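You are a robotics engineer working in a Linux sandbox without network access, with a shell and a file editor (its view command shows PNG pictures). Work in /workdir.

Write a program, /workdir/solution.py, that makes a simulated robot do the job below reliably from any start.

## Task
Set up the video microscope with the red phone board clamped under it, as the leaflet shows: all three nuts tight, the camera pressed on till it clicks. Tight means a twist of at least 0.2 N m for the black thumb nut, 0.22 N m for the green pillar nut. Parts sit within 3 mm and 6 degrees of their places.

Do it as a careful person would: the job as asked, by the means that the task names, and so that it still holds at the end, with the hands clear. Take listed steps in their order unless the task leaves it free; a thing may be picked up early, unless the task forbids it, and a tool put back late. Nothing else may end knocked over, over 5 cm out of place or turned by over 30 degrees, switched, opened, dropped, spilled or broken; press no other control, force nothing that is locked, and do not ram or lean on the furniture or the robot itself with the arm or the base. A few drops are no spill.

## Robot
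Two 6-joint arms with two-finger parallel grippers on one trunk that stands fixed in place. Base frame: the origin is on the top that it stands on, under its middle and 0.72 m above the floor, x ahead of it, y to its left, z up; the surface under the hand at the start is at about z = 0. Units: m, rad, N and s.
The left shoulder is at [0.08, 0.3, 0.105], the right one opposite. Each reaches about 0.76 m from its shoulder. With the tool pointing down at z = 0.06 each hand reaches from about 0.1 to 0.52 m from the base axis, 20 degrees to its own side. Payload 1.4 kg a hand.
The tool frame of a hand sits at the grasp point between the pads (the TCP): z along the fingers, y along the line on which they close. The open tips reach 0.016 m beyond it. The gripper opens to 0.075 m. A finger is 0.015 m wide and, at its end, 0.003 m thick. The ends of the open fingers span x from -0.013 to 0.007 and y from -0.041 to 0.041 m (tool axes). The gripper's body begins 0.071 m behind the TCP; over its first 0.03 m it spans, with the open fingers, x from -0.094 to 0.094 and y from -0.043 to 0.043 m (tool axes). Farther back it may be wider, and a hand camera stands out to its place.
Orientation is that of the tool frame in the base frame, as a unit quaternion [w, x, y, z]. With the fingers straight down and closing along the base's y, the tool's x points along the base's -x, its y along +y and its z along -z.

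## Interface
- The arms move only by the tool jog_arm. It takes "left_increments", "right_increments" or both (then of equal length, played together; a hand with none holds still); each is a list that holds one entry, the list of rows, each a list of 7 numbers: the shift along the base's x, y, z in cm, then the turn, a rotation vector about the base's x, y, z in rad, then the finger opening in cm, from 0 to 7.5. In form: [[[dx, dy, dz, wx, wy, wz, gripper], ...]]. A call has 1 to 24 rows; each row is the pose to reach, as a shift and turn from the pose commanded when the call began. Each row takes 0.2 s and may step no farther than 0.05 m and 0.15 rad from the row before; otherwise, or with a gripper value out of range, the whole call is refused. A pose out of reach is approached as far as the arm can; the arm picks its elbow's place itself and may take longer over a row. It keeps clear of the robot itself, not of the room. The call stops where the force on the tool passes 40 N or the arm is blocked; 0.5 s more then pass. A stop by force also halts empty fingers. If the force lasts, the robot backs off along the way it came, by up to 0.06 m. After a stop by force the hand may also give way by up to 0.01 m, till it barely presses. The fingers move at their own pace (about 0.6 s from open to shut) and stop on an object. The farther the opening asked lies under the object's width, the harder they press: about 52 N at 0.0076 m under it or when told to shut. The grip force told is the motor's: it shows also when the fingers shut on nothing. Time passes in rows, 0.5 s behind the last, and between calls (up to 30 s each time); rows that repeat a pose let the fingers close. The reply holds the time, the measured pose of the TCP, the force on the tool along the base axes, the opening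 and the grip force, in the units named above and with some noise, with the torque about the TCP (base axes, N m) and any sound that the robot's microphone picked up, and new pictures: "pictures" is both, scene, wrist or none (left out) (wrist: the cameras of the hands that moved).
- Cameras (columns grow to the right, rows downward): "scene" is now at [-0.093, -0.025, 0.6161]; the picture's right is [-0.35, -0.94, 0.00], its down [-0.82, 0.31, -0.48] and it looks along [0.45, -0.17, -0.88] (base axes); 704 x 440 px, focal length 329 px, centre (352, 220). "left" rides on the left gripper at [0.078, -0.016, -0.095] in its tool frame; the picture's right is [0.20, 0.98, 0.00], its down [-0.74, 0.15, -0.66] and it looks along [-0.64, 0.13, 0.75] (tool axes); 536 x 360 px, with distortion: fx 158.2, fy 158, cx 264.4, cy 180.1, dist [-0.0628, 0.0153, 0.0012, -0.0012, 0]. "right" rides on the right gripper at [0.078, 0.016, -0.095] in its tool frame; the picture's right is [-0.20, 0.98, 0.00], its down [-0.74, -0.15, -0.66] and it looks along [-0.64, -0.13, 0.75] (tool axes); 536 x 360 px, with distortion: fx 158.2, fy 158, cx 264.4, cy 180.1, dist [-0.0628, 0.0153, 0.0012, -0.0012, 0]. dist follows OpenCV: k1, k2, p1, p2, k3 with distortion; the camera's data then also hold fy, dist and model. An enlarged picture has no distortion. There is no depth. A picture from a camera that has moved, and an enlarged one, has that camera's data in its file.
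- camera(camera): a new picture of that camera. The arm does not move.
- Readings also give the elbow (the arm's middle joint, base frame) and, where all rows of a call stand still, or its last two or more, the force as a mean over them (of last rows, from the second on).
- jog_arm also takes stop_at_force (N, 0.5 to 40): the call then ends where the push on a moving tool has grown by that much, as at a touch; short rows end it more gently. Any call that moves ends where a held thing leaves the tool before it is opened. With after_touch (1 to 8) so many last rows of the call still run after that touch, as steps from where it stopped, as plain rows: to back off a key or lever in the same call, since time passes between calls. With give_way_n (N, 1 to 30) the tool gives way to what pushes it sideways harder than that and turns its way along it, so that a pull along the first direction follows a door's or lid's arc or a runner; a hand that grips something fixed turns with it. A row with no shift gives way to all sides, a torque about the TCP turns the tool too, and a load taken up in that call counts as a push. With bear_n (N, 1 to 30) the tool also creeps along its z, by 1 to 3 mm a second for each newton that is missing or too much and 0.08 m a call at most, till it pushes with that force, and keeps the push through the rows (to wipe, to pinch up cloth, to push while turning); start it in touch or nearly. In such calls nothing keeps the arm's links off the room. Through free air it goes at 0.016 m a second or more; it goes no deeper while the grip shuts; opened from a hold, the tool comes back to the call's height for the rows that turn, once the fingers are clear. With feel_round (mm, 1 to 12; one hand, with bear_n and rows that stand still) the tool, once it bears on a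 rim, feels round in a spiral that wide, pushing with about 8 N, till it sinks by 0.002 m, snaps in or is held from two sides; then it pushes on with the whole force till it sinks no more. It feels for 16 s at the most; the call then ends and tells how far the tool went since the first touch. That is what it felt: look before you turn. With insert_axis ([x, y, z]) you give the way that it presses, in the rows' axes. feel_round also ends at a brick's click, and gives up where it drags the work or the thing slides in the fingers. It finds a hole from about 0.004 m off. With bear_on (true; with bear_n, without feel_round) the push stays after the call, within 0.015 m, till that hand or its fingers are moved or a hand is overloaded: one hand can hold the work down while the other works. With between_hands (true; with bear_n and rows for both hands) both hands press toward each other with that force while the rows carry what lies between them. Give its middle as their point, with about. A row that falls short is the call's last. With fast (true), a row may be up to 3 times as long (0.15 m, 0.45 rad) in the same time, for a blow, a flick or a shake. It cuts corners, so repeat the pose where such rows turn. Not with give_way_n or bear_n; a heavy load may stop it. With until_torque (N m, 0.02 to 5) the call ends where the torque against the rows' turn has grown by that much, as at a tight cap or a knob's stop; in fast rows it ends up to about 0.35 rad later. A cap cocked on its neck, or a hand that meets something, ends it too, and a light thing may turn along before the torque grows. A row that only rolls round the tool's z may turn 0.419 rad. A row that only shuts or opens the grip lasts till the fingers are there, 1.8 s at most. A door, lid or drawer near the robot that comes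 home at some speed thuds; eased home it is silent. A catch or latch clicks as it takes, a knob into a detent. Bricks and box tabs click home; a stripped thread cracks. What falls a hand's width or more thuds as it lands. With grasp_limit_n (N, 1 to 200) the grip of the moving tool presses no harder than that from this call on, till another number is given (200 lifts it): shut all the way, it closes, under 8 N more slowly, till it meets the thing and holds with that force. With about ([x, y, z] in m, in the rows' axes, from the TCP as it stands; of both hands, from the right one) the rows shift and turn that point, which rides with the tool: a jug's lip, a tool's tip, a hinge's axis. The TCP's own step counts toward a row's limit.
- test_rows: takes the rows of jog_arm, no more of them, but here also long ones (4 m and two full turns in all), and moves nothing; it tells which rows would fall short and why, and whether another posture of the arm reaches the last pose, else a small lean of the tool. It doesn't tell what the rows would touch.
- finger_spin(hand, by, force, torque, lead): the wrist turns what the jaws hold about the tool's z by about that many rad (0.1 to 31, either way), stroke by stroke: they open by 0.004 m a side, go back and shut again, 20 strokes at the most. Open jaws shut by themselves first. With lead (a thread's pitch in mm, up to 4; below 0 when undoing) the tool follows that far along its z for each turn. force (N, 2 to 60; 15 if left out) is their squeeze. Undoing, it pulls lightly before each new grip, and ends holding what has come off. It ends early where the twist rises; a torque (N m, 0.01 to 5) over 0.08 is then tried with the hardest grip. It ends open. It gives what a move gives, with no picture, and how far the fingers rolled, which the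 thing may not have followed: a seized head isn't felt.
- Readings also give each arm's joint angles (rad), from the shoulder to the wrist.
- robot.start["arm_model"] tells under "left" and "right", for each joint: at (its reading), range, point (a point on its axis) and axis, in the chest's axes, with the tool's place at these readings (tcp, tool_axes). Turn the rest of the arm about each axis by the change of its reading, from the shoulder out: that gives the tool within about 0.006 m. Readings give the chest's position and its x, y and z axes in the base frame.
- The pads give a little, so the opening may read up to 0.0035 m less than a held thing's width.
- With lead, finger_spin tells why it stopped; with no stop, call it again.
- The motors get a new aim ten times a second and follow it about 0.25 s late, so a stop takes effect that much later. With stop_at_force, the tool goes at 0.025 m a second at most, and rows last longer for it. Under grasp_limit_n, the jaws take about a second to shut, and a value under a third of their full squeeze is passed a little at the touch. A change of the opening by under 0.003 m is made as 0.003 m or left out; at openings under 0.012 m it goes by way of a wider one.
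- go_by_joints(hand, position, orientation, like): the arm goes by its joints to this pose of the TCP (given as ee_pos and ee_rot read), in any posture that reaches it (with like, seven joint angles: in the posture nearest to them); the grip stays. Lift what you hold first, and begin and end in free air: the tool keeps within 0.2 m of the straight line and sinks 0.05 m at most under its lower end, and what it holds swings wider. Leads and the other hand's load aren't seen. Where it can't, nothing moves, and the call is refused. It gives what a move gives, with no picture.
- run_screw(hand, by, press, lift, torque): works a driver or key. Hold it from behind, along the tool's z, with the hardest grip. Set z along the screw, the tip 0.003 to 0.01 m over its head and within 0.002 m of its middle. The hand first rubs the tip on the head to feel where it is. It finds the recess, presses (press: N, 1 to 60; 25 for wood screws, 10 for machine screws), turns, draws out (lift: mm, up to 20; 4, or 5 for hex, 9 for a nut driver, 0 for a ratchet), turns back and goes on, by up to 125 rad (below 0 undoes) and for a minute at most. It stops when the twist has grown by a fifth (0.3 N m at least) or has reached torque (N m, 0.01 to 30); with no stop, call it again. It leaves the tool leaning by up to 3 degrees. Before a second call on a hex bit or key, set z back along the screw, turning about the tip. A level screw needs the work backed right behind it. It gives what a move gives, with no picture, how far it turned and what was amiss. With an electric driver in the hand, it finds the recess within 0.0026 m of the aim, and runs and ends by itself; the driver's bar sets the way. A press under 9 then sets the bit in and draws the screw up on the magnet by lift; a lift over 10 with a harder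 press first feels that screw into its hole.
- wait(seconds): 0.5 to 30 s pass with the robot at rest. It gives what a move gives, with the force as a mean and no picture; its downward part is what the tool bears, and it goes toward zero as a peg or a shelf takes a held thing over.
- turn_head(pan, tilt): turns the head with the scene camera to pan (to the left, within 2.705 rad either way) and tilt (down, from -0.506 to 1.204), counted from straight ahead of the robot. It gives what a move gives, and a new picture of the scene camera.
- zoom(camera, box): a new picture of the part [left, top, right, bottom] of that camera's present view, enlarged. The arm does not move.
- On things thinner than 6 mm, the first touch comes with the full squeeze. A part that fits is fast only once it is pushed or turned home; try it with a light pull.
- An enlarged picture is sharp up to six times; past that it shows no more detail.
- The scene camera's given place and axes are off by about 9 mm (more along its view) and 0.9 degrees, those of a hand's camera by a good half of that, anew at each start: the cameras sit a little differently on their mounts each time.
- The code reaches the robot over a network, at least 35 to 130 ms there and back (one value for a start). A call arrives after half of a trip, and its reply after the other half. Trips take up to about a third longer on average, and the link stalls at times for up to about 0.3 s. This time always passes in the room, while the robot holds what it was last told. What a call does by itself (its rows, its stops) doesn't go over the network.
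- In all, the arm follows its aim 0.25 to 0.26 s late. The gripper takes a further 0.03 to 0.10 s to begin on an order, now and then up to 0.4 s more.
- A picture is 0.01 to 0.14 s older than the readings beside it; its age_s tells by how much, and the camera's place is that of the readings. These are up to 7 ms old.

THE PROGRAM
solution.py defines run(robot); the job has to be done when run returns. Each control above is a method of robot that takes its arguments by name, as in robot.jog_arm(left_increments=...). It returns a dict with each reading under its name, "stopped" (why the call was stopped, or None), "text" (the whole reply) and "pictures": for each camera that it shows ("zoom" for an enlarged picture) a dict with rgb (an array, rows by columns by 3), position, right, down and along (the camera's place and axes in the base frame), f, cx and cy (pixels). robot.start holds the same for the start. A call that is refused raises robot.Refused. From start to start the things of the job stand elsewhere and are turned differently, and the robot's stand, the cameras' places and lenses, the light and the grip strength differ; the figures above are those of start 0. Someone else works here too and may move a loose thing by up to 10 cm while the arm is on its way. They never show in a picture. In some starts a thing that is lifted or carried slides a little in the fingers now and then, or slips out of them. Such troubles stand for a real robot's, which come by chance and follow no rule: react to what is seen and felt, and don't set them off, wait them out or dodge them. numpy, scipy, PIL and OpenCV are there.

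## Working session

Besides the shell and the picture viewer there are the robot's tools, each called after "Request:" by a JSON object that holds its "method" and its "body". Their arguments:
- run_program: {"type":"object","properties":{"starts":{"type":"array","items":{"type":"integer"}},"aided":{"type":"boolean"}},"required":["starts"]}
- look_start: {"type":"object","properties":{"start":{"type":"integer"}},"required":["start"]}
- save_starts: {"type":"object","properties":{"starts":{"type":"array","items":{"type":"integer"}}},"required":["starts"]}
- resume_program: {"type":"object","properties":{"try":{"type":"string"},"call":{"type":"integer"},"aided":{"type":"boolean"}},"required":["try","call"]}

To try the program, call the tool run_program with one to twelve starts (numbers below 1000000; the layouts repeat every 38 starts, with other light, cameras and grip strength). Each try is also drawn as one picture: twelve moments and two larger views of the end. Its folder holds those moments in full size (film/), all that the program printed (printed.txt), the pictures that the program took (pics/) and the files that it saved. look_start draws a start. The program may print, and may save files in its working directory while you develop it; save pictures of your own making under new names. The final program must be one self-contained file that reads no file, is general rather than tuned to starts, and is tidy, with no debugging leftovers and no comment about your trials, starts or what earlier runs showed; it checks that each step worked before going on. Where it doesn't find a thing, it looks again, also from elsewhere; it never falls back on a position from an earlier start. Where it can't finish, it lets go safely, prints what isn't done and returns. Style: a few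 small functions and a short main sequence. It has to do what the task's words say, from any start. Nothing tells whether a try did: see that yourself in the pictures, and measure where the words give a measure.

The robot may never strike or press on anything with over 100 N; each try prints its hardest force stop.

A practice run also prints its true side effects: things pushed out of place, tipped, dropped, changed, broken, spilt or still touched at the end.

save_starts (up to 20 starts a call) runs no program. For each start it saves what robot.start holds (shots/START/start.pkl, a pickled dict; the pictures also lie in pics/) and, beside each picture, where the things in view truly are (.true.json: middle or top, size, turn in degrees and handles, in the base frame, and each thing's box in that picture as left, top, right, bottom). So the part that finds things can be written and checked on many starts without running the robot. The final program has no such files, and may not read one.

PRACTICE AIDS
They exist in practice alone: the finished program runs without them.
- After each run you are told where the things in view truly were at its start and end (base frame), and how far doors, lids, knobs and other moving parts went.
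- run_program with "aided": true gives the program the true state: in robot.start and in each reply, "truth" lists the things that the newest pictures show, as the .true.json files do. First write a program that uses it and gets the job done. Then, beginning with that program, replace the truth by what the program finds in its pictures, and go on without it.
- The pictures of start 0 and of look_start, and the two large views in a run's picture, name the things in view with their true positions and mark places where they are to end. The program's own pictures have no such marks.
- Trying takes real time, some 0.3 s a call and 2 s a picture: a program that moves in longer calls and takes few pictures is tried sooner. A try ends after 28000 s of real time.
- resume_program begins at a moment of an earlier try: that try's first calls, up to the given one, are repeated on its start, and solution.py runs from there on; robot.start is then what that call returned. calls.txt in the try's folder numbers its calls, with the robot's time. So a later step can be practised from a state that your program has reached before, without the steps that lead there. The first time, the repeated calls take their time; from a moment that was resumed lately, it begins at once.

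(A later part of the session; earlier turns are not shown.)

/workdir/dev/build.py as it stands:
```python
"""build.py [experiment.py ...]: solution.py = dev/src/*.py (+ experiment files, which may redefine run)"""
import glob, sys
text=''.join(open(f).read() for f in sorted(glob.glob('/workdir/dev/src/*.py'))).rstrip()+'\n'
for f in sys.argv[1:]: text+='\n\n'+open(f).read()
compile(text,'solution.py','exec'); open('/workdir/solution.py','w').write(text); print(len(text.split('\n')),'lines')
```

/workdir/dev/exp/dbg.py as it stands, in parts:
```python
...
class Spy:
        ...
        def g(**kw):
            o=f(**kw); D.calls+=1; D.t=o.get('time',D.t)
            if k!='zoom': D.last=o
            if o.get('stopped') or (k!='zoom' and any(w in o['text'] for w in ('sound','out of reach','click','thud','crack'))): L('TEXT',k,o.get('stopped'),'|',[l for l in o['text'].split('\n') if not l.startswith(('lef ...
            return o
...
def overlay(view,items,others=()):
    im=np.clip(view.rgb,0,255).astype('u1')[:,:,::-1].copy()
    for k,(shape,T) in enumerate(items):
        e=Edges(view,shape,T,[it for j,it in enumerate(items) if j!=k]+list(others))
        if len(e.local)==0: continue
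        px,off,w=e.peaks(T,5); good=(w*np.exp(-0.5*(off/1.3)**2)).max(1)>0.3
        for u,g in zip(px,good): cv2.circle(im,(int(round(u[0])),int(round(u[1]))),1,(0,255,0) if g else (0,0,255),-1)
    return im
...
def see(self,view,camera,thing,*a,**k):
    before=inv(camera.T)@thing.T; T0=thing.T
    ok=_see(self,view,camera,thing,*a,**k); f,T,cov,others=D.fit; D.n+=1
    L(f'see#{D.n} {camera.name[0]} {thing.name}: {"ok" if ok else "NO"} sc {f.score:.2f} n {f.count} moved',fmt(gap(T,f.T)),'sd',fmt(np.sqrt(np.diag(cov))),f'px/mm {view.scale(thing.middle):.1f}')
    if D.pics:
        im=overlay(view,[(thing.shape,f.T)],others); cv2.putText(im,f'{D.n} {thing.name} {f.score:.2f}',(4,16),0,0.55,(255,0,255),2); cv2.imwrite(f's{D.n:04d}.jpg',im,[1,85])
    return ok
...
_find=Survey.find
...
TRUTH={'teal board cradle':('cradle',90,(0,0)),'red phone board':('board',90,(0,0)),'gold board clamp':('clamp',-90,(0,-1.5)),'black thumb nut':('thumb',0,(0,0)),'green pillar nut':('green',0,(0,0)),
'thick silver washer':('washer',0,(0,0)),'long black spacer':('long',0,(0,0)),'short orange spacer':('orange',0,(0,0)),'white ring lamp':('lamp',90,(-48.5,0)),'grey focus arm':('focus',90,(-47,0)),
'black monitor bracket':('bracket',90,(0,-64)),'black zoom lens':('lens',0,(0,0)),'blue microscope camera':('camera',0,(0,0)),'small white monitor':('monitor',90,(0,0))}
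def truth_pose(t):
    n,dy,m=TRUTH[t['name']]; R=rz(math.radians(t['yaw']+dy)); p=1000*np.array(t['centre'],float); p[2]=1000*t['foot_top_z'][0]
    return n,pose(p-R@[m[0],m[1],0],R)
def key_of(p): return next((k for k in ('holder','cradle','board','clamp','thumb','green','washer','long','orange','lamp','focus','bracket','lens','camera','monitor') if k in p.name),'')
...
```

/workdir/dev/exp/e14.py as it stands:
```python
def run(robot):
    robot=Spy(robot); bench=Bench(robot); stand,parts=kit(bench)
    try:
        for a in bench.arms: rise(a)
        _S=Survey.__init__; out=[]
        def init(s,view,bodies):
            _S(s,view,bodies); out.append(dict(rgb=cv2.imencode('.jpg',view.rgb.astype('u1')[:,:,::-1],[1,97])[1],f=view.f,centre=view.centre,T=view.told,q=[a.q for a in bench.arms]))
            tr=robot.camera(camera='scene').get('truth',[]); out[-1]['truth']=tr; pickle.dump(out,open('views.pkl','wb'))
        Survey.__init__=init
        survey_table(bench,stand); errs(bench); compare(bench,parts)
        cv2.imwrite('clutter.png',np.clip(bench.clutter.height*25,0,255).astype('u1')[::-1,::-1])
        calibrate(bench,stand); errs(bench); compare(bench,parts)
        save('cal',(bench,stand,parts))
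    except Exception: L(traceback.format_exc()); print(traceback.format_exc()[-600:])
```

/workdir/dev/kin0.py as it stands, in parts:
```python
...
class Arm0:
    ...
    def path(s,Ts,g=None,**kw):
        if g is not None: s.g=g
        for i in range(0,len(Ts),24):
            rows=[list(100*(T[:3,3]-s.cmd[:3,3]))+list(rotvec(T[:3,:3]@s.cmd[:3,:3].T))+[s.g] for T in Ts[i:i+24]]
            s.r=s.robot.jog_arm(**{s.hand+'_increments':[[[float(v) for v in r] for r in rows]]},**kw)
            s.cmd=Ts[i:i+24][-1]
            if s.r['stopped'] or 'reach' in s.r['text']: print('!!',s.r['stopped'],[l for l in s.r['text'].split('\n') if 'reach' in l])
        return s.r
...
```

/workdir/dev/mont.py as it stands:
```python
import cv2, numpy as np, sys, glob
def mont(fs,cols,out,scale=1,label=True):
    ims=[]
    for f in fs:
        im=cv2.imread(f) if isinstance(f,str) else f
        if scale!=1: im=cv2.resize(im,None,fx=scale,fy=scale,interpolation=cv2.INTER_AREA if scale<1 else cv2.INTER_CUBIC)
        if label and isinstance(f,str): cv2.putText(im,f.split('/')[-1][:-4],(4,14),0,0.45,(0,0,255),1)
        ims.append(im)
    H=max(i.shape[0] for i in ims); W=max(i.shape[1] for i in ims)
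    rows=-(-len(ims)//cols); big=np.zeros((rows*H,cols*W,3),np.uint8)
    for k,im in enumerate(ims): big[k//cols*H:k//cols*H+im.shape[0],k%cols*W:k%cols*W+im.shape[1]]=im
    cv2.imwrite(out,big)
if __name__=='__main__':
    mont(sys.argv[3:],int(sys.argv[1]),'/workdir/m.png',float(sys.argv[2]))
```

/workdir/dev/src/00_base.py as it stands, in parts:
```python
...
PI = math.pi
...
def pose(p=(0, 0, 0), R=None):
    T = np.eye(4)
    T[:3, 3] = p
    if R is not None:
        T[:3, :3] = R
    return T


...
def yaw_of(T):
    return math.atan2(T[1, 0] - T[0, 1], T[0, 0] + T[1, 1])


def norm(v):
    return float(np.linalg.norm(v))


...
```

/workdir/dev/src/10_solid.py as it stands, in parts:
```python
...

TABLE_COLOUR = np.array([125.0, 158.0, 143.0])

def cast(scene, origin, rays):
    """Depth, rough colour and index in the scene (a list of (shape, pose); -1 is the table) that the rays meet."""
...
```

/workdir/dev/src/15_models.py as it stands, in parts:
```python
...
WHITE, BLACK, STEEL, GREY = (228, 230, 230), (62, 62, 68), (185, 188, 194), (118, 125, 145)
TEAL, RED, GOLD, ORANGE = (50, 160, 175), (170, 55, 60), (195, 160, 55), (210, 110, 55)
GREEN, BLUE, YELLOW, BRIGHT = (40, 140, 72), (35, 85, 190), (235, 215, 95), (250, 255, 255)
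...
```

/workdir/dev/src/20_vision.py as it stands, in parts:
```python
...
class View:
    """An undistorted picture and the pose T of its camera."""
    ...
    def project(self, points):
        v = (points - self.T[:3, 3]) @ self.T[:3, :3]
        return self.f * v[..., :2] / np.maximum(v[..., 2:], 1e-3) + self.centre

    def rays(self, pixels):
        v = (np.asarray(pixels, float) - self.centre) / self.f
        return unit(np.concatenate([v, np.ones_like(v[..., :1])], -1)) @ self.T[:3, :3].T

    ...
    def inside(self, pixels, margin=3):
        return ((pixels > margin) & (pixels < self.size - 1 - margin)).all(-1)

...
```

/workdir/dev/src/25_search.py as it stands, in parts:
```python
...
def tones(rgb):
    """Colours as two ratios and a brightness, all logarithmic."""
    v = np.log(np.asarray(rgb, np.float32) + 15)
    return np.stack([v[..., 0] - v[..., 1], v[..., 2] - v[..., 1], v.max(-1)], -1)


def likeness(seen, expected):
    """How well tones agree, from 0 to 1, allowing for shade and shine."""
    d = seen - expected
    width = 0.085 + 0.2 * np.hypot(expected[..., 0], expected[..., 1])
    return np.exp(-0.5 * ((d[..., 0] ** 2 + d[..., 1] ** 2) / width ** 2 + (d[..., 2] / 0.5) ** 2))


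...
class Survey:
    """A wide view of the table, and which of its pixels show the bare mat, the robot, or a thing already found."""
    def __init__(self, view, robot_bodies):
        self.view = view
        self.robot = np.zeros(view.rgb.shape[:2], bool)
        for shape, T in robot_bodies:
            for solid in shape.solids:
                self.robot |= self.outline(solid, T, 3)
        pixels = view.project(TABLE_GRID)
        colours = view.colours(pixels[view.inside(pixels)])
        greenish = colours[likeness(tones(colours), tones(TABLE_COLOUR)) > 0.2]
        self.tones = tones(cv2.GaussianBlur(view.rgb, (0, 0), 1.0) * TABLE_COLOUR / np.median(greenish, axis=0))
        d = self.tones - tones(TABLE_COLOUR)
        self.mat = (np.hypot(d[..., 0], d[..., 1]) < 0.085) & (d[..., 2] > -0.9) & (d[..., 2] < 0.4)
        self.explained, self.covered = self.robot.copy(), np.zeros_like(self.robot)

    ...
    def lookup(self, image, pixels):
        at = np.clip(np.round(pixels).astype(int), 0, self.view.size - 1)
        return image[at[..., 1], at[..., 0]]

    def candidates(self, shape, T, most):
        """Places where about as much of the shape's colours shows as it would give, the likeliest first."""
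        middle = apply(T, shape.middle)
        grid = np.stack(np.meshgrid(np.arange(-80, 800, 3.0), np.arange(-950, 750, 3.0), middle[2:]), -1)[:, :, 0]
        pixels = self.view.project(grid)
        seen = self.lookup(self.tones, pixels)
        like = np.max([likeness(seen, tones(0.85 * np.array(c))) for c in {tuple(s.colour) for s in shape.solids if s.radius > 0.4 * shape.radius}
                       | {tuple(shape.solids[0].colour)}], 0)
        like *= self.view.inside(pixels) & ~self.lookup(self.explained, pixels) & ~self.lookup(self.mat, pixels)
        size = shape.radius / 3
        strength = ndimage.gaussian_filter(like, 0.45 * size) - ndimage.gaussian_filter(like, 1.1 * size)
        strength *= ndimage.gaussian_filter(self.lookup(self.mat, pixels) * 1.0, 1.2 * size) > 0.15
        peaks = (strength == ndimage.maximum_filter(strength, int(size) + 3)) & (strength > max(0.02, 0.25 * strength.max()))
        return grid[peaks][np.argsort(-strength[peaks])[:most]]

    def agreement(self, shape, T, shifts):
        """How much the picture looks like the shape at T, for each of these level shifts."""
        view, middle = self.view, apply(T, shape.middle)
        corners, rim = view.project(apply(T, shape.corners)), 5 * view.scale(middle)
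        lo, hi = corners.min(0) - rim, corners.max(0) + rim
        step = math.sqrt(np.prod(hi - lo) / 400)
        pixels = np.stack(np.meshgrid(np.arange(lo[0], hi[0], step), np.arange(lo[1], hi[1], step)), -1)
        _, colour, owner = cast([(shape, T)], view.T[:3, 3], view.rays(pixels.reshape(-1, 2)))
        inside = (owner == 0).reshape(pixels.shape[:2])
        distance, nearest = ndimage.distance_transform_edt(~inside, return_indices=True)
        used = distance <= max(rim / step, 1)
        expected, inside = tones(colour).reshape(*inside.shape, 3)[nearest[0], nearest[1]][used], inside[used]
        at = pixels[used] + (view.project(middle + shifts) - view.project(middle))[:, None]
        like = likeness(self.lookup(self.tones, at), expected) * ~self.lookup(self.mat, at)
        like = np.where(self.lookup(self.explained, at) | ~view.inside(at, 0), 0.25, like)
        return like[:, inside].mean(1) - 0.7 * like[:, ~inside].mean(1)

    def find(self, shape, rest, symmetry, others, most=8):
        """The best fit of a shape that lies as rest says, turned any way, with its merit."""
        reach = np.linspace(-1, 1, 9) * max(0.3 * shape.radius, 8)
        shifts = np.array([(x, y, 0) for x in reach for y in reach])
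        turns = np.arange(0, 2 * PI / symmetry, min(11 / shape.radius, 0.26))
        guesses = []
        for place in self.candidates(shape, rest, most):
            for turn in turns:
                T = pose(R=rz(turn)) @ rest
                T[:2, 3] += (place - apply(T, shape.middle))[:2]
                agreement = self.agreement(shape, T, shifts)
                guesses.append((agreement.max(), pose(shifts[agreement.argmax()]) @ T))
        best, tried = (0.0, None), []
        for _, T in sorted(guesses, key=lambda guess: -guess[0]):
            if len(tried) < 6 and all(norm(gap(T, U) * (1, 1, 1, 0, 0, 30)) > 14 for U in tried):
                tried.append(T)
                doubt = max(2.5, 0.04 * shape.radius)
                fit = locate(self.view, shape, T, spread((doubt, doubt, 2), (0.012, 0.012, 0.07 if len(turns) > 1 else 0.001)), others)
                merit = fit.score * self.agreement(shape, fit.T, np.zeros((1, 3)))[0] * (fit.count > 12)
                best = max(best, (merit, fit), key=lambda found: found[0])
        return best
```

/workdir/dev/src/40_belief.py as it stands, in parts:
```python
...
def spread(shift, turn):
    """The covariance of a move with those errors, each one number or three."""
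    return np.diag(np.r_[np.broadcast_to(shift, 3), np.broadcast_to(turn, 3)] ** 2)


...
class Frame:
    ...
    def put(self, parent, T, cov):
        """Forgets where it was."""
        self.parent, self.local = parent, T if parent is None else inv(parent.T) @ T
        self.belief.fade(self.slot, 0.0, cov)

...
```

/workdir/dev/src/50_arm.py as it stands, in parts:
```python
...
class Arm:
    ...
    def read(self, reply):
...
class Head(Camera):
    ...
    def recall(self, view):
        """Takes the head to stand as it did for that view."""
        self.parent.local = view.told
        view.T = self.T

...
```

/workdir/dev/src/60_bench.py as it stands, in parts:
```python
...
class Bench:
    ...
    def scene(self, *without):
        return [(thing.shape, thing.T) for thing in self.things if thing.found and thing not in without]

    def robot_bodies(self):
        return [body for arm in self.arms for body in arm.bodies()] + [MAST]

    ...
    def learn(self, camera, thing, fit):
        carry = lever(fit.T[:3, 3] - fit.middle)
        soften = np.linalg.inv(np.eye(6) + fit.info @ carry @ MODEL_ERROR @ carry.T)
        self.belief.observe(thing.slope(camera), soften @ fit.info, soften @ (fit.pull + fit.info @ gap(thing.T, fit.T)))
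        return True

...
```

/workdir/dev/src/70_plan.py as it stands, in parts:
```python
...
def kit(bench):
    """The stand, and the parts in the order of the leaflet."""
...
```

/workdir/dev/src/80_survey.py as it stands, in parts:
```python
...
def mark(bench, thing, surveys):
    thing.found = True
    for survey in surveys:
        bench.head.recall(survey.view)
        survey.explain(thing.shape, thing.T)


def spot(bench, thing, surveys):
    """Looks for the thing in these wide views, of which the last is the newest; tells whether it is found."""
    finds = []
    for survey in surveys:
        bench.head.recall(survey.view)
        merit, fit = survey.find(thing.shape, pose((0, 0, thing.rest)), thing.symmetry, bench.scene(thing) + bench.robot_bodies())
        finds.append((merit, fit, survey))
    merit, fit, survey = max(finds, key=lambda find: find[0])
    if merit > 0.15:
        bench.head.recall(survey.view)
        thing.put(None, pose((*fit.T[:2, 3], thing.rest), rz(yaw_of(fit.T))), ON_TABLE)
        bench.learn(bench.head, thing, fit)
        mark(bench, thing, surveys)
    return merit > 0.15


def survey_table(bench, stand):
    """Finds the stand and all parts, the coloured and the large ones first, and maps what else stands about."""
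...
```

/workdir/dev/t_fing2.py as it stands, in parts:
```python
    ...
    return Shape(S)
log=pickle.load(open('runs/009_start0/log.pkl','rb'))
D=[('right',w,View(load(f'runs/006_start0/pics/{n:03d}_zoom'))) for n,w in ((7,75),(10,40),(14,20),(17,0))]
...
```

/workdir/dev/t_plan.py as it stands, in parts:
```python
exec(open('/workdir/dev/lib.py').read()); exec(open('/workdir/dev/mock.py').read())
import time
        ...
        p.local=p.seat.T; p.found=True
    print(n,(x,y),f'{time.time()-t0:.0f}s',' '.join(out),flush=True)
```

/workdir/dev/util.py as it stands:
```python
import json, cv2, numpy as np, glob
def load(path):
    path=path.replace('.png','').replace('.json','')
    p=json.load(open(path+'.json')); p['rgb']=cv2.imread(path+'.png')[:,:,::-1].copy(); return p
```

View /workdir/m.png

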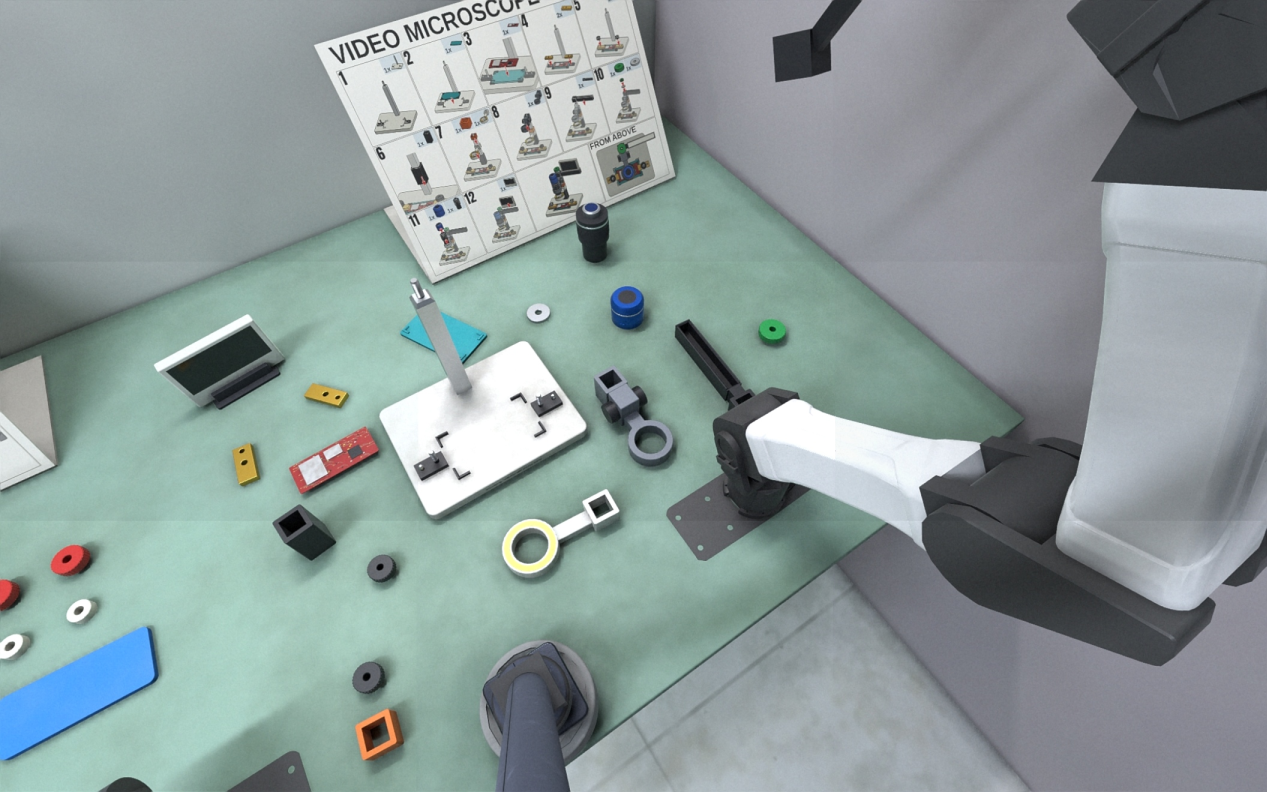

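```bash
cd /workdir && python3 - <<'EOF'
p='/workdir/dev/src/25_search.py'; s=open(p).read()
a=s.index("        like *= self.view.inside(pixels) & ~self.lookup(self.explained"); b=s.index("    def agreement")
s=s[:a]+'''        mat, size = self.lookup(self.mat, pixels) & self.view.inside(pixels), shape.radius / 3
        like = np.minimum(2 * like, 1) * (self.view.inside(pixels) & ~self.lookup(self.explained, pixels) & ~mat)
        strength = ndimage.gaussian_filter(like, 0.45 * size) - ndimage.gaussian_filter(like, 1.1 * size)
        backdrop = ndimage.grey_opening(~ndimage.binary_opening(mat), int(2 * size) + 6)
        strength *= (1 - 0.8 * backdrop) * (ndimage.gaussian_filter(mat * 1.0, 1.2 * size) > 0.15)
        peaks = (strength == ndimage.maximum_filter(strength, int(size) + 3)) & (strength > max(0.01, 0.15 * strength.max()))
        return grid[peaks][np.argsort(-strength[peaks])[:most]]

'''+s[b:]
open(p,'w').write(s)
EOF
cat > dev/t_find.py <<'EOF'
# offline survey on saved views: t_find.py runs/X ...
exec(open('/workdir/dev/lib.py').read())
os.chdir('/tmp'); exec(open('/workdir/dev/exp/dbg.py').read()); os.chdir('/workdir')
class Rob: pass
def offline(run):
    if os.path.exists(run+'/views.pkl'): o=pickle.load(open(run+'/views.pkl','rb')); truth=sum((v['truth'] for v in o),[]); flip=-1
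    else: o=pickle.load(open(run+'/log.pkl','rb')); truth=o['truth']; o=o['views']; flip=1
    r=Rob(); r.start=pickle.load(open('/workdir/shots/0/start.pkl','rb')); b=Bench(r); stand,parts=kit(b); views=iter(o)
    for a,q in zip(b.arms,o[0]['q']): a.reading=a.aim=q
    def mosaic(pan,pts):
        v=next(views); T=v['T']
        V=View(dict(rgb=cv2.imdecode(v['rgb'],1)[:,:,::flip],f=v['f'],cx=v['centre'][0]+.5,cy=v['centre'][1]+.5,position=T[:3,3]/1000,right=T[:3,0],down=T[:3,1],along=T[:3,2])); b.head.recall(V); return V
    b.head.mosaic=mosaic
    return b,stand,parts,[truth_pose(t) for t in truth if t['name'] in TRUTH]
if __name__=='__main__':
  for run in sys.argv[1:]:
    b,stand,parts,truth=offline(run); out=[]; S=[]; t0=time.time(); _spot=spot; merits=[]
    def find(self,*a,**k): m,f=_find(self,*a,**k); merits.append(m); return m,f
    Survey.find=find
    def spot2(bench,thing,surveys,*a,**k):
        merits.clear(); S[:]=surveys; ok=_spot(bench,thing,surveys,*a,**k); thing.merit=max(merits); thing.next=0
        if NEXT and ok and not (thing.name.startswith('left')): thing.next=max((b.head.recall(s.view),s.find(thing.shape,pose((0,0,thing.rest)),thing.symmetry,b.scene()+b.robot_bodies())[0])[1] for s in surveys)
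        return True
    NEXT=os.environ.get('NEXT'); spot=spot2
    try: survey_table(b,stand)
    finally: spot=_spot
    for p in [stand]+parts:
        c=[T for n,T in truth if n==key_of(p)]; flag=''
        if not p.found: flag='!MISSED'
        elif c:
            T=min(c,key=lambda T:norm(T[:3,3]-p.T[:3,3])); s=2*PI/p.symmetry; e=norm(T[:3,3]-p.T[:3,3]); y=math.degrees((yaw_of(p.T)-yaw_of(T)+s/2)%s-s/2)
            if e>28 or (abs(y)>5 and p.symmetry<9): flag=f'!BAD({e:.0f},{y:.0f})'
        else: flag='?'
        out.append(f'{key_of(p) or "stand"} {100*p.merit:.0f}'+(f'/{100*p.next:.0f}' if p.next>0.08 else '')+flag)
    print(run[5:],f'{time.time()-t0:.0f}s',', '.join(out),flush=True)
    ims=[]
    for s in S:
        b.head.recall(s.view); im=overlay(s.view,b.scene()); im[s.robot]//=2; im[s.mat&~s.robot,0]=0; ims.append(cv2.resize(im,None,fx=.35,fy=.35,interpolation=cv2.INTER_AREA))
    h=cv2.resize(np.clip(b.clutter.height*25,0,255).astype('u1')[::-1,::-1],None,fx=3,fy=3,interpolation=0); top=np.hstack(ims); bot=np.zeros((h.shape[0],top.shape[1],3),'u1'); bot[:,:h.shape[1]]=h[...,None]
    cv2.imwrite('m.png',np.vstack([top,bot]))
EOF
NEXT=1 python3 dev/t_find.py runs/013_start1 runs/014_start0
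```

```text
013_start1 39s stand 63/11?, cradle 65/11, board 56, clamp 64, clamp 29/27!BAD(367,-147), thumb 57, thumb 56/15, long 39, lamp 54, orange 65, focus 6!MISSED, bracket 43, washer 18/13!BAD(1159,4), green 64/11, lens 4!MISSED, camera 4!MISSED, monitor 59/20
014_start0 40s stand 57?, cradle 49/12, board 37, clamp 59, clamp 58/21, thumb 44, thumb 40/11, long 24/10, lamp 43, orange 48, focus 31/9, bracket 27, washer 51/16, green 68, lens 25, camera 45, monitor 41/11
```

View /workdir/m.png

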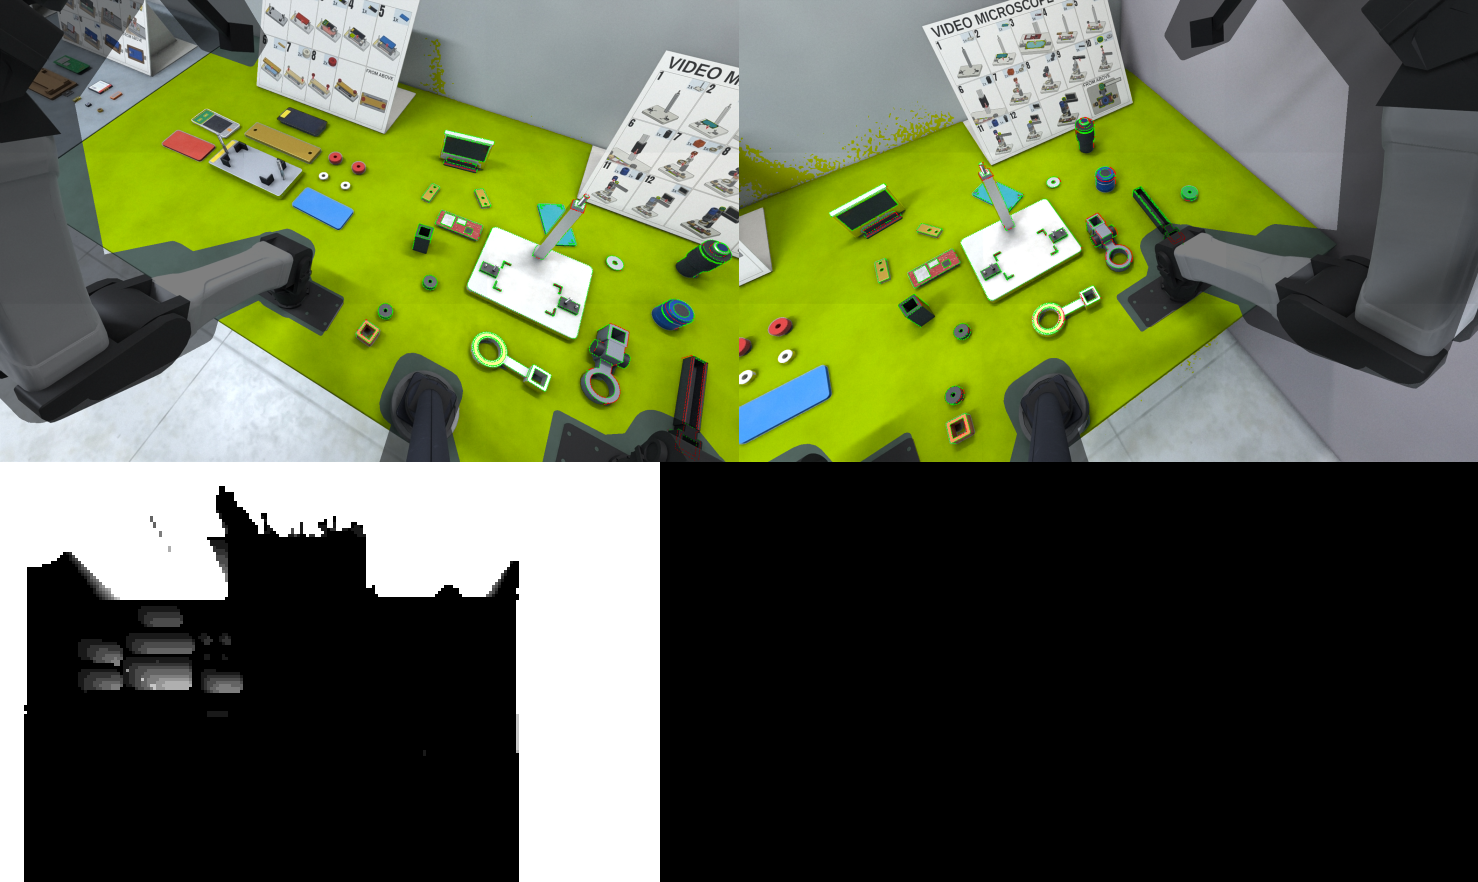

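```bash
cd /workdir && python3 dev/t_find.py runs/013_start1
```

```text
013_start1 27s stand 63?, cradle 65, board 56, clamp 64, clamp 29!BAD(367,-147), thumb 57, thumb 56, long 39, lamp 54, orange 65, focus 6!MISSED, bracket 43, washer 18!BAD(1159,4), green 64, lens 4!MISSED, camera 4!MISSED, monitor 59
```

View /workdir/m.png

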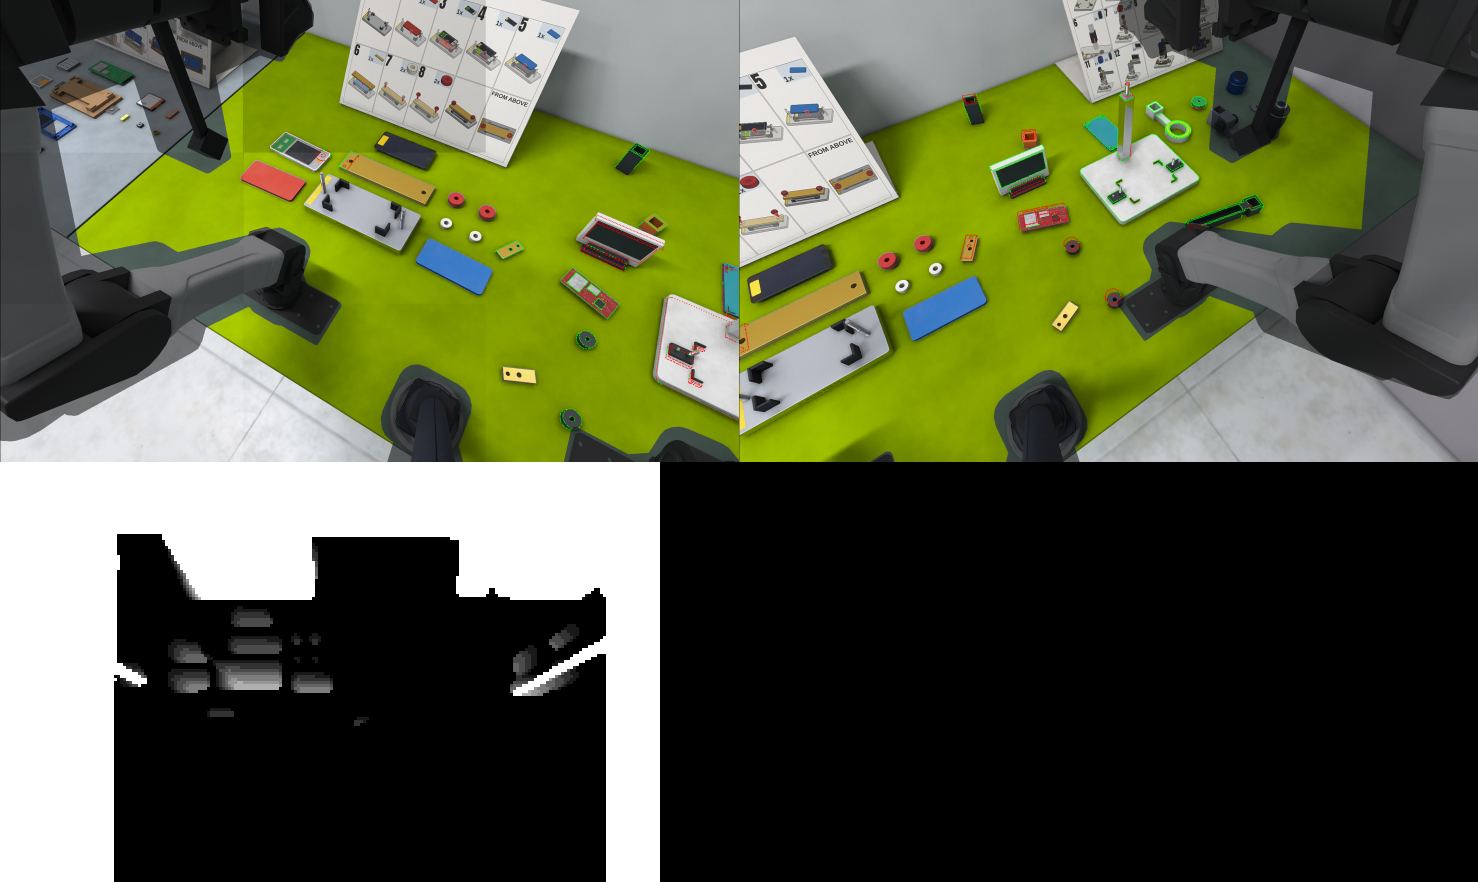

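```bash
cd /workdir && python3 - <<'EOF'
p='/workdir/dev/src/15_models.py'; s=open(p).read()
s=s.replace("(195, 160, 55), (210","(220, 185, 80), (210")
open(p,'w').write(s)
p='/workdir/dev/src/80_survey.py'; s=open(p).read()
s=s.replace("""        bench.learn(bench.head, thing, fit)
        mark(""","""        bench.learn(bench.head, thing, fit)
        for other in surveys:
            bench.head.recall(other.view)
            if other is not survey:
                bench.see(other.view, bench.head, thing, 0.6)
        mark(""")
open(p,'w').write(s)
EOF
python3 dev/t_find.py runs/013_start1; python3 dev/build.py dev/exp/dbg.py dev/exp/e14.py
```

```text
013_start1 27s stand 63?, cradle 65, board 56, clamp 74, clamp 65, thumb 56, thumb 56, long 39, lamp 54, orange 65, focus 6!MISSED, bracket 43, washer 19!BAD(1162,1), green 65, lens 4!MISSED, camera 4!MISSED, monitor 59
1432 lines
```

Request:
{"method": "run_program", "body": {"starts": [0], "aided": true}}

```text
start 0: the program ran to its end; ended at 20 s after 26 calls; force stops 0; side effects: none; picture: runs/015_start0/film.png
truly, at the start (base frame, m): teal board cradle middle [0.459, -0.101, 0.004], turned -153.0 degrees; red phone board middle [0.354, 0.078, 0.01], turned -87.0 degrees; gold board clamp middle [0.449, 0.059, 0.004], turned -140.0 degrees; gold board clamp middle [0.407, 0.166, 0.004], turned -5.0 degrees; long black spacer middle [0.272, 0.127, 0.028], turned 99.0 degrees; short orange spacer middle [0.06, 0.132, 0.01], turned -96.0 degrees; white ring lamp middle [0.134, -0.095, 0.011], turned 176.0 degrees; grey focus arm middle [0.205, -0.234, 0.02], turned -90.0 degrees; black zoom lens middle [0.475, -0.346, 0.043], turned -148.0 degrees; black monitor bracket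 middle [0.207, -0.359, 0.012], turned -4.0 degrees; thick silver washer middle [0.421, -0.223, 0.003], turned 121.0 degrees; small white monitor middle [0.532, 0.14, 0.043], turned -81.0 degrees; black thumb nut middle [0.202, 0.078, 0.008], turned -40.0 degrees; black thumb nut middle [0.11, 0.125, 0.008], turned 57.0 degrees; blue microscope camera middle [0.35, -0.321, 0.02], turned -67.0 degrees; red thumb nut middle [0.39, 0.345, 0.008], turned -90.0 degrees
truly, at the end (base frame, m): teal board cradle middle [0.459, -0.101, 0.004], turned -153.0 degrees; red phone board middle [0.354, 0.078, 0.01], turned -87.0 degrees; gold board clamp middle [0.449, 0.059, 0.004], turned -140.0 degrees; gold board clamp middle [0.407, 0.166, 0.004], turned -5.0 degrees; long black spacer middle [0.272, 0.127, 0.028], turned 99.0 degrees; short orange spacer middle [0.06, 0.132, 0.01], turned -96.0 degrees; white ring lamp middle [0.134, -0.095, 0.011], turned 176.0 degrees; grey focus arm middle [0.205, -0.234, 0.02], turned -90.0 degrees; black zoom lens middle [0.475, -0.346, 0.043], turned -148.0 degrees; black monitor bracket middle [0.207, -0.359, 0.012], turned -4.0 degrees; thick silver washer middle [0.421, -0.223, 0.003], turned 121.0 degrees; small white monitor middle [0.532, 0.14, 0.043], turned -81.0 degrees; black thumb nut middle [0.202, 0.078, 0.008], turned -40.0 degrees; black thumb nut middle [0.11, 0.125, 0.008], turned 57.0 degrees; blue microscope camera middle [0.35, -0.321, 0.02], turned -67.0 degrees; green pillar nut middle [0.217, -0.459, 0.008], turned 144.0 degrees
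Traceback (most recent call last):
  File "solution.py", line 1427, in run
    survey_table(bench,stand); errs(bench); compare(bench,parts)
    ~~~~~~~~~~~~^^^^^^^^^^^^^
  File "solution.py", line 1291, in survey_table
    raise Trouble(f'the {thing.name} is not to be seen')
<run_path>.Trouble: the zoom lens is not to be seen
```

```bash
cd /workdir && cut -c1-170 runs/015_start0/dbg.txt | head -48; NEXT=1 python3 dev/t_find.py runs/015_start0
```

```text
[26 17s]   find merit 0.57 [274. -97.   9.]
[26 17s]   find merit 0.55 [271. -96.   4.]
[26 17s] see#1 s stand: ok sc 0.87 n 634 moved (3.2 0.6 -0.0 | 0.1 -0.1 0.0) sd (8.3 8.2 1.6 | 0.3 0.3 0.3) px/mm 1.6
[26 17s]   find merit 0.49 [ 455. -112.    0.]
[26 17s]   find merit 0.50 [ 457. -112.   -0.]
[26 17s] see#2 s teal cradle: ok sc 0.98 n 164 moved (-0.3 -0.1 -0.1 | 0.1 0.0 0.1) sd (0.5 0.3 0.6 | 0.2 0.2 0.3) px/mm 1.3
[26 17s]   find merit 0.38 [353.  67.   7.]
[26 17s]   find merit 0.39 [352.  67.   8.]
[26 17s] see#3 s red phone board: ok sc 0.98 n 248 moved (-0.0 -0.1 -0.1 | -0.0 -0.0 0.1) sd (0.4 0.3 0.4 | 0.2 0.2 0.3) px/mm 1.4
[26 17s]   find merit 0.45 [ 344. -334.   -3.]
[26 17s]   find merit 0.42 [ 342. -333.   -1.]
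[26 17s] see#4 s blue camera: ok sc 0.80 n 195 moved (-0.3 0.1 -0.6 | 0.1 0.1 -0.0) sd (0.4 0.3 0.4 | 0.2 0.2 1.2) px/mm 1.3
[26 17s]   find merit 0.68 [447.  46.  -1.]
[26 17s]   find merit 0.68 [448.  46.  -1.]
[26 17s] see#5 s left gold clamp: ok sc 0.97 n 74 moved (0.1 0.2 -0.1 | -0.0 0.2 -0.1) sd (0.4 0.2 0.4 | 0.2 0.2 0.4) px/mm 1.3
[26 17s]   find merit 0.68 [411. 155.  -2.]
[26 17s]   find merit 0.67 [410. 155.  -1.]
[26 17s] see#6 s right gold clamp: ok sc 0.99 n 78 moved (0.1 0.1 -0.1 | -0.1 0.1 -0.1) sd (0.4 0.2 0.4 | 0.2 0.2 0.4) px/mm 1.4
[26 17s]   find merit 0.00 None
[26 17s]   find merit 0.72 [ 206. -467.    1.]
[26 17s] see#7 s green nut: NO sc 0.00 n 0 moved (0.0 0.0 0.0 | 0.0 0.0 0.0) sd (0.3 0.3 0.4 | 0.2 0.2 3.8) px/mm 1.9
[26 17s]   find merit 0.47 [ 61. 127.  -0.]
[26 17s]   find merit 0.51 [ 61. 127.  -0.]
[26 17s] see#8 s orange spacer: ok sc 0.91 n 111 moved (0.3 -0.0 -0.0 | -0.0 0.1 -0.1) sd (0.3 0.2 0.3 | 0.2 0.2 0.4) px/mm 1.6
[26 17s]   find merit 0.05 [476. 498.   0.]
[26 17s]   find merit 0.27 [ 136. -362.   -0.]
[26 17s] see#9 s monitor bracket: ok sc 0.87 n 218 moved (0.0 0.1 -0.1 | 0.0 -0.0 -0.1) sd (0.4 0.4 0.4 | 0.2 0.2 0.3) px/mm 1.8
[26 17s]   find merit 0.45 [ 126. -150.    0.]
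[26 17s]   find merit 0.39 [ 126. -150.    0.]
[26 17s] see#10 s ring lamp: ok sc 0.99 n 527 moved (-0.0 0.0 0.0 | 0.0 -0.0 0.0) sd (0.3 0.2 0.3 | 0.2 0.2 0.3) px/mm 1.6
[26 17s]   find merit 0.31 [ 247. -242.    0.]
[26 17s]   find merit 0.31 [ 247. -242.   -0.]
[26 17s] see#11 s focus arm: ok sc 0.67 n 337 moved (0.0 -0.0 -0.0 | 0.0 0.0 -0.0) sd (0.3 0.3 0.3 | 0.2 0.2 0.3) px/mm 1.4
[26 17s]   find merit 0.39 [532. 127.   5.]
[26 17s]   find merit 0.32 [531. 127.   6.]
[26 17s] see#12 s monitor: ok sc 1.00 n 295 moved (0.2 0.0 0.2 | 0.0 -0.2 0.0) sd (0.4 0.2 0.3 | 0.2 0.2 0.3) px/mm 1.4
[26 17s]   find merit 0.05 [318. 689.  -1.]
[26 17s]   find merit 0.02 [ -81. -329.   -0.]
[26 17s] Traceback (most recent call last):
  File "solution.py", line 1427, in run
    survey_table(bench,stand); errs(bench); compare(bench,parts)
    ~~~~~~~~~~~~^^^^^^^^^^^^^
  File "solution.py", line 1291, in survey_table
    raise Trouble(f'the {thing.name} is not to be seen')
<run_path>.Trouble: the zoom lens is not to be seen

015_start0 41s stand 57?, cradle 49/12, board 37, clamp 67, clamp 65/22, thumb 43, thumb 39, long 25/10, lamp 43, orange 48, focus 30/9, bracket 28, washer 50/16, green 67, lens 7!MISSED, camera 44, monitor 40/14
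```

```bash
cd /workdir && cat > /tmp/t.py <<'EOF'
__name__='x'; exec(open('/workdir/dev/t_find.py').read())
for run in ('runs/015_start0','runs/013_start1'):
    b,stand,parts,truth=offline(run); S=[]; _spot=spot
    def spot2(bench,thing,surveys): S[:]=surveys; _spot(bench,thing,surveys); return True
    spot=spot2; survey_table(b,stand); spot=_spot
    s=S[1]; b.head.recall(s.view); v=s.view
    if run.endswith('0'):
        p=parts[-3]; p.put(None,pose((475,-357,0)),spread((8,8,.1),.001)); print(b.see(v,b.head,p,0.3)); p.found=True
    for p in [stand]+parts:
        if not p.found: continue
        px=v.project(p.corners); lo,hi=px.min(0),px.max(0); g=np.stack(np.meshgrid(np.arange(lo[0],hi[0],2),np.arange(lo[1],hi[1],2)),-1).reshape(-1,2)
        _,c,o=cast([(p.shape,p.T)],v.T[:3,3],v.rays(g)); m=o==0; d=s.lookup(s.tones,g[m])-tones(c[m])
        print(f'{p.name[:14]:14}',np.median(d,0),np.percentile(abs(d-np.median(d,0)),68,axis=0),'mat %.2f'%s.lookup(s.mat,g[m]).mean(),'like %.2f'%likeness(s.lookup(s.tones,g[m]),tones(c[m])).mean())
EOF
python3 /tmp/t.py
```

```text
True
stand          [-0.06 -0.03  0.02] [0.01 0.01 0.07] mat 0.06 like 0.61
teal cradle    [ 0.3  -0.06 -0.02] [0.57 0.05 0.08] mat 0.04 like 0.46
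red phone boar [-0.35 -0.09 -0.05] [0.29 0.05 0.11] mat 0.01 like 0.37
left gold clam [-0.08  0.03 -0.22] [0.06 0.09 0.08] mat 0.07 like 0.61
right gold cla [-0.07  0.01 -0.25] [0.05 0.08 0.08] mat 0.04 like 0.65
left thumb nut [-0.09 -0.06  0.27] [0.03 0.02 0.08] mat 0.11 like 0.38
right thumb nu [-0.09 -0.07  0.31] [0.04 0.02 0.12] mat 0.12 like 0.35
long spacer    [-0.2  -0.1  -0.03] [0.1  0.04 0.33] mat 0.15 like 0.19
ring lamp      [-0.1  -0.04 -0.  ] [0.05 0.06 0.11] mat 0.18 like 0.37
orange spacer  [-0.21  0.13 -0.05] [0.11 0.08 0.22] mat 0.00 like 0.52
focus arm      [-0.08 -0.09 -0.02] [0.04 0.03 0.24] mat 0.10 like 0.45
monitor bracke [-0.08 -0.06  0.06] [0.05 0.05 0.39] mat 0.09 like 0.38
washer         [-0.08 -0.05 -0.  ] [0.02 0.01 0.05] mat 0.20 like 0.47
green nut      [0.1  0.06 0.11] [0.1  0.05 0.05] mat 0.00 like 0.76
zoom lens      [-0.16 -0.06 -0.07] [0.06 0.04 0.19] mat 0.13 like 0.24
blue camera    [-0.06 -0.15 -0.17] [0.19 0.13 0.13] mat 0.03 like 0.50
monitor        [-0.13 -0.03  0.02] [0.03 0.02 0.11] mat 0.24 like 0.36
stand          [-0.04 -0.03 -0.01] [0.   0.01 0.06] mat 0.07 like 0.76
teal cradle    [ 0.11 -0.03 -0.03] [0.07 0.01 0.02] mat 0.09 like 0.75
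red phone boar [-0.21 -0.07 -0.07] [0.2  0.04 0.09] mat 0.00 like 0.56
left gold clam [-0.02 -0.01 -0.15] [0.04 0.08 0.09] mat 0.02 like 0.75
right gold cla [-0.1   0.15  0.11] [0.03 0.05 0.06] mat 0.00 like 0.67
left thumb nut [-0.06 -0.05  0.15] [0.02 0.02 0.08] mat 0.05 like 0.56
right thumb nu [-0.06 -0.05  0.13] [0.01 0.01 0.04] mat 0.05 like 0.61
long spacer    [-0.12 -0.06  0.05] [0.05 0.03 0.14] mat 0.10 like 0.41
ring lamp      [-0.05 -0.04 -0.02] [0.03 0.02 0.15] mat 0.03 like 0.57
orange spacer  [-0.03 -0.12  0.07] [0.12 0.12 0.17] mat 0.00 like 0.64
monitor bracke [-0.06 -0.05 -0.1 ] [0.03 0.04 0.23] mat 0.03 like 0.52
washer         [-0.18 -0.12 -0.48] [0.13 0.07 0.16] mat 0.59 like 0.22
green nut      [0.1  0.05 0.11] [0.1  0.05 0.1 ] mat 0.00 like 0.77
monitor        [-0.08 -0.02  0.05] [0.04 0.01 0.09] mat 0.02 like 0.62
```

```bash
cd /workdir && python3 - <<'EOF'
p='/workdir/dev/src/10_solid.py'; s=open(p).read()
s=s.replace("[125.0, 158.0, 143.0]","[134.0, 158.0, 149.0]")
open(p,'w').write(s)
p='/workdir/dev/src/25_search.py'; s=open(p).read()
s=s.replace("width = 0.085 + 0.2 * np.hypot(expected[..., 0], expected[..., 1])","width = 0.085 + 0.22 * np.hypot(expected[..., 0], expected[..., 1]) + 0.07 * (expected[..., 2] < 4.35)")
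s=s.replace("(1 - 0.8 * backdrop)","(1 - 0.6 * backdrop)").replace("others, most=8","others, most=10")
s=s.replace("likeness(tones(colours), tones(TABLE_COLOUR)) > 0.2]","likeness(tones(colours), tones(TABLE_COLOUR * (0.94, 1, 0.96))) > 0.2]")
open(p,'w').write(s)
p='/workdir/dev/src/15_models.py'; s=open(p).read()
s=s.replace("(50, 160, 175), (170, 55, 60), (220, 185, 80)","(60, 160, 175), (160, 65, 65), (205, 172, 76)")
open(p,'w').write(s)
EOF
NEXT=1 python3 dev/t_find.py runs/015_start0 & NEXT=1 python3 dev/t_find.py runs/013_start1; wait
```

```text
013_start1 48s stand 74/12?, cradle 70/11, board 74, clamp 80, clamp 64/35, thumb 82, thumb 81/22, long 76, lamp 71, orange 69, focus 9!MISSED, bracket 63, washer 24/17!BAD(1163,-7), green 61/10, lens 8!MISSED, camera 5!MISSED, monitor 79/27
015_start0 48s stand 78/12?, cradle 53/12, board 64, clamp 75, clamp 75/28, thumb 67, thumb 60/10, long 55/14, lamp 59, orange 53, focus 46/11, bracket 43/9, washer 74/24, green 66, lens 55, camera 52, monitor 63/20
```

```bash
cd /workdir && sed -i 's/merit > 0.15/merit > 0.25/' dev/src/80_survey.py && python3 dev/build.py dev/exp/dbg.py dev/exp/e14.py
```

```text
1432 lines
```

Request:
{"method": "run_program", "body": {"starts": [0], "aided": true}}

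```text
start 0: the program ran to its end; ended at 75 s after 56 calls; force stops 0; side effects: none; picture: runs/016_start0/film.png
truly, at the start (base frame, m): teal board cradle middle [0.459, -0.101, 0.004], turned -153.0 degrees; red phone board middle [0.354, 0.078, 0.01], turned -87.0 degrees; gold board clamp middle [0.449, 0.059, 0.004], turned -140.0 degrees; gold board clamp middle [0.407, 0.166, 0.004], turned -5.0 degrees; long black spacer middle [0.272, 0.127, 0.028], turned 99.0 degrees; short orange spacer middle [0.06, 0.132, 0.01], turned -96.0 degrees; white ring lamp middle [0.134, -0.095, 0.011], turned 176.0 degrees; grey focus arm middle [0.205, -0.234, 0.02], turned -90.0 degrees; black zoom lens middle [0.475, -0.346, 0.043], turned -148.0 degrees; black monitor bracket middle [0.207, -0.359, 0.012], turned -4.0 degrees; thick silver washer middle [0.421, -0.223, 0.003], turned 121.0 degrees; small white monitor middle [0.532, 0.14, 0.043], turned -81.0 degrees; black thumb nut middle [0.202, 0.078, 0.008], turned -40.0 degrees; black thumb nut middle [0.11, 0.125, 0.008], turned 57.0 degrees; blue microscope camera middle [0.35, -0.321, 0.02], turned -67.0 degrees; red thumb nut middle [0.39, 0.345, 0.008], turned -90.0 degrees
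truly, at the end (base frame, m): teal board cradle middle [0.459, -0.101, 0.004], turned -153.0 degrees; red phone board middle [0.354, 0.078, 0.01], turned -87.0 degrees; gold board clamp middle [0.449, 0.059, 0.004], turned -140.0 degrees; gold board clamp middle [0.407, 0.166, 0.004], turned -5.0 degrees; long black spacer middle [0.272, 0.127, 0.028], turned 99.0 degrees; short orange spacer middle [0.06, 0.132, 0.01], turned -96.0 degrees; white ring lamp middle [0.134, -0.095, 0.011], turned 176.0 degrees; grey focus arm middle [0.205, -0.234, 0.02], turned -90.0 degrees; black zoom lens middle [0.475, -0.346, 0.043], turned -148.0 degrees; black monitor bracket middle [0.207, -0.359, 0.012], turned -4.0 degrees; thick silver washer middle [0.421, -0.223, 0.003], turned 121.0 degrees; small white monitor middle [0.532, 0.14, 0.043], turned -81.0 degrees; black thumb nut middle [0.202, 0.078, 0.008], turned -40.0 degrees; black thumb nut middle [0.11, 0.125, 0.008], turned 57.0 degrees; blue microscope camera middle [0.35, -0.321, 0.02], turned -67.0 degrees; green pillar nut middle [0.217, -0.459, 0.008], turned 144.0 degrees

    save('cal',(bench,stand,parts))
    ~~~~^^^^^^^^^^^^^^^^^^^^^^^^^^^
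  File "solution.py", line 1401, in save
    f=io.BytesIO(); P(f,2).dump(state); open(f'ck_{name}_{D.calls}.z','wb').write(zlib.compress(f.getvalue())); L('CHECKPOINT',name,D.calls)
                    ~~~~~~~~~~~^^^^^^^
  File "solution.py", line 1397, in persistent_id
    if isinstance(o,dict) and 'rgb' in o: return ('lens',{k:(v if k!='rgb' else v.shape) for k,v in o.items()})
                                                                                ^^^^^^^
AttributeError: 'tuple' object has no attribute 'shape'
```

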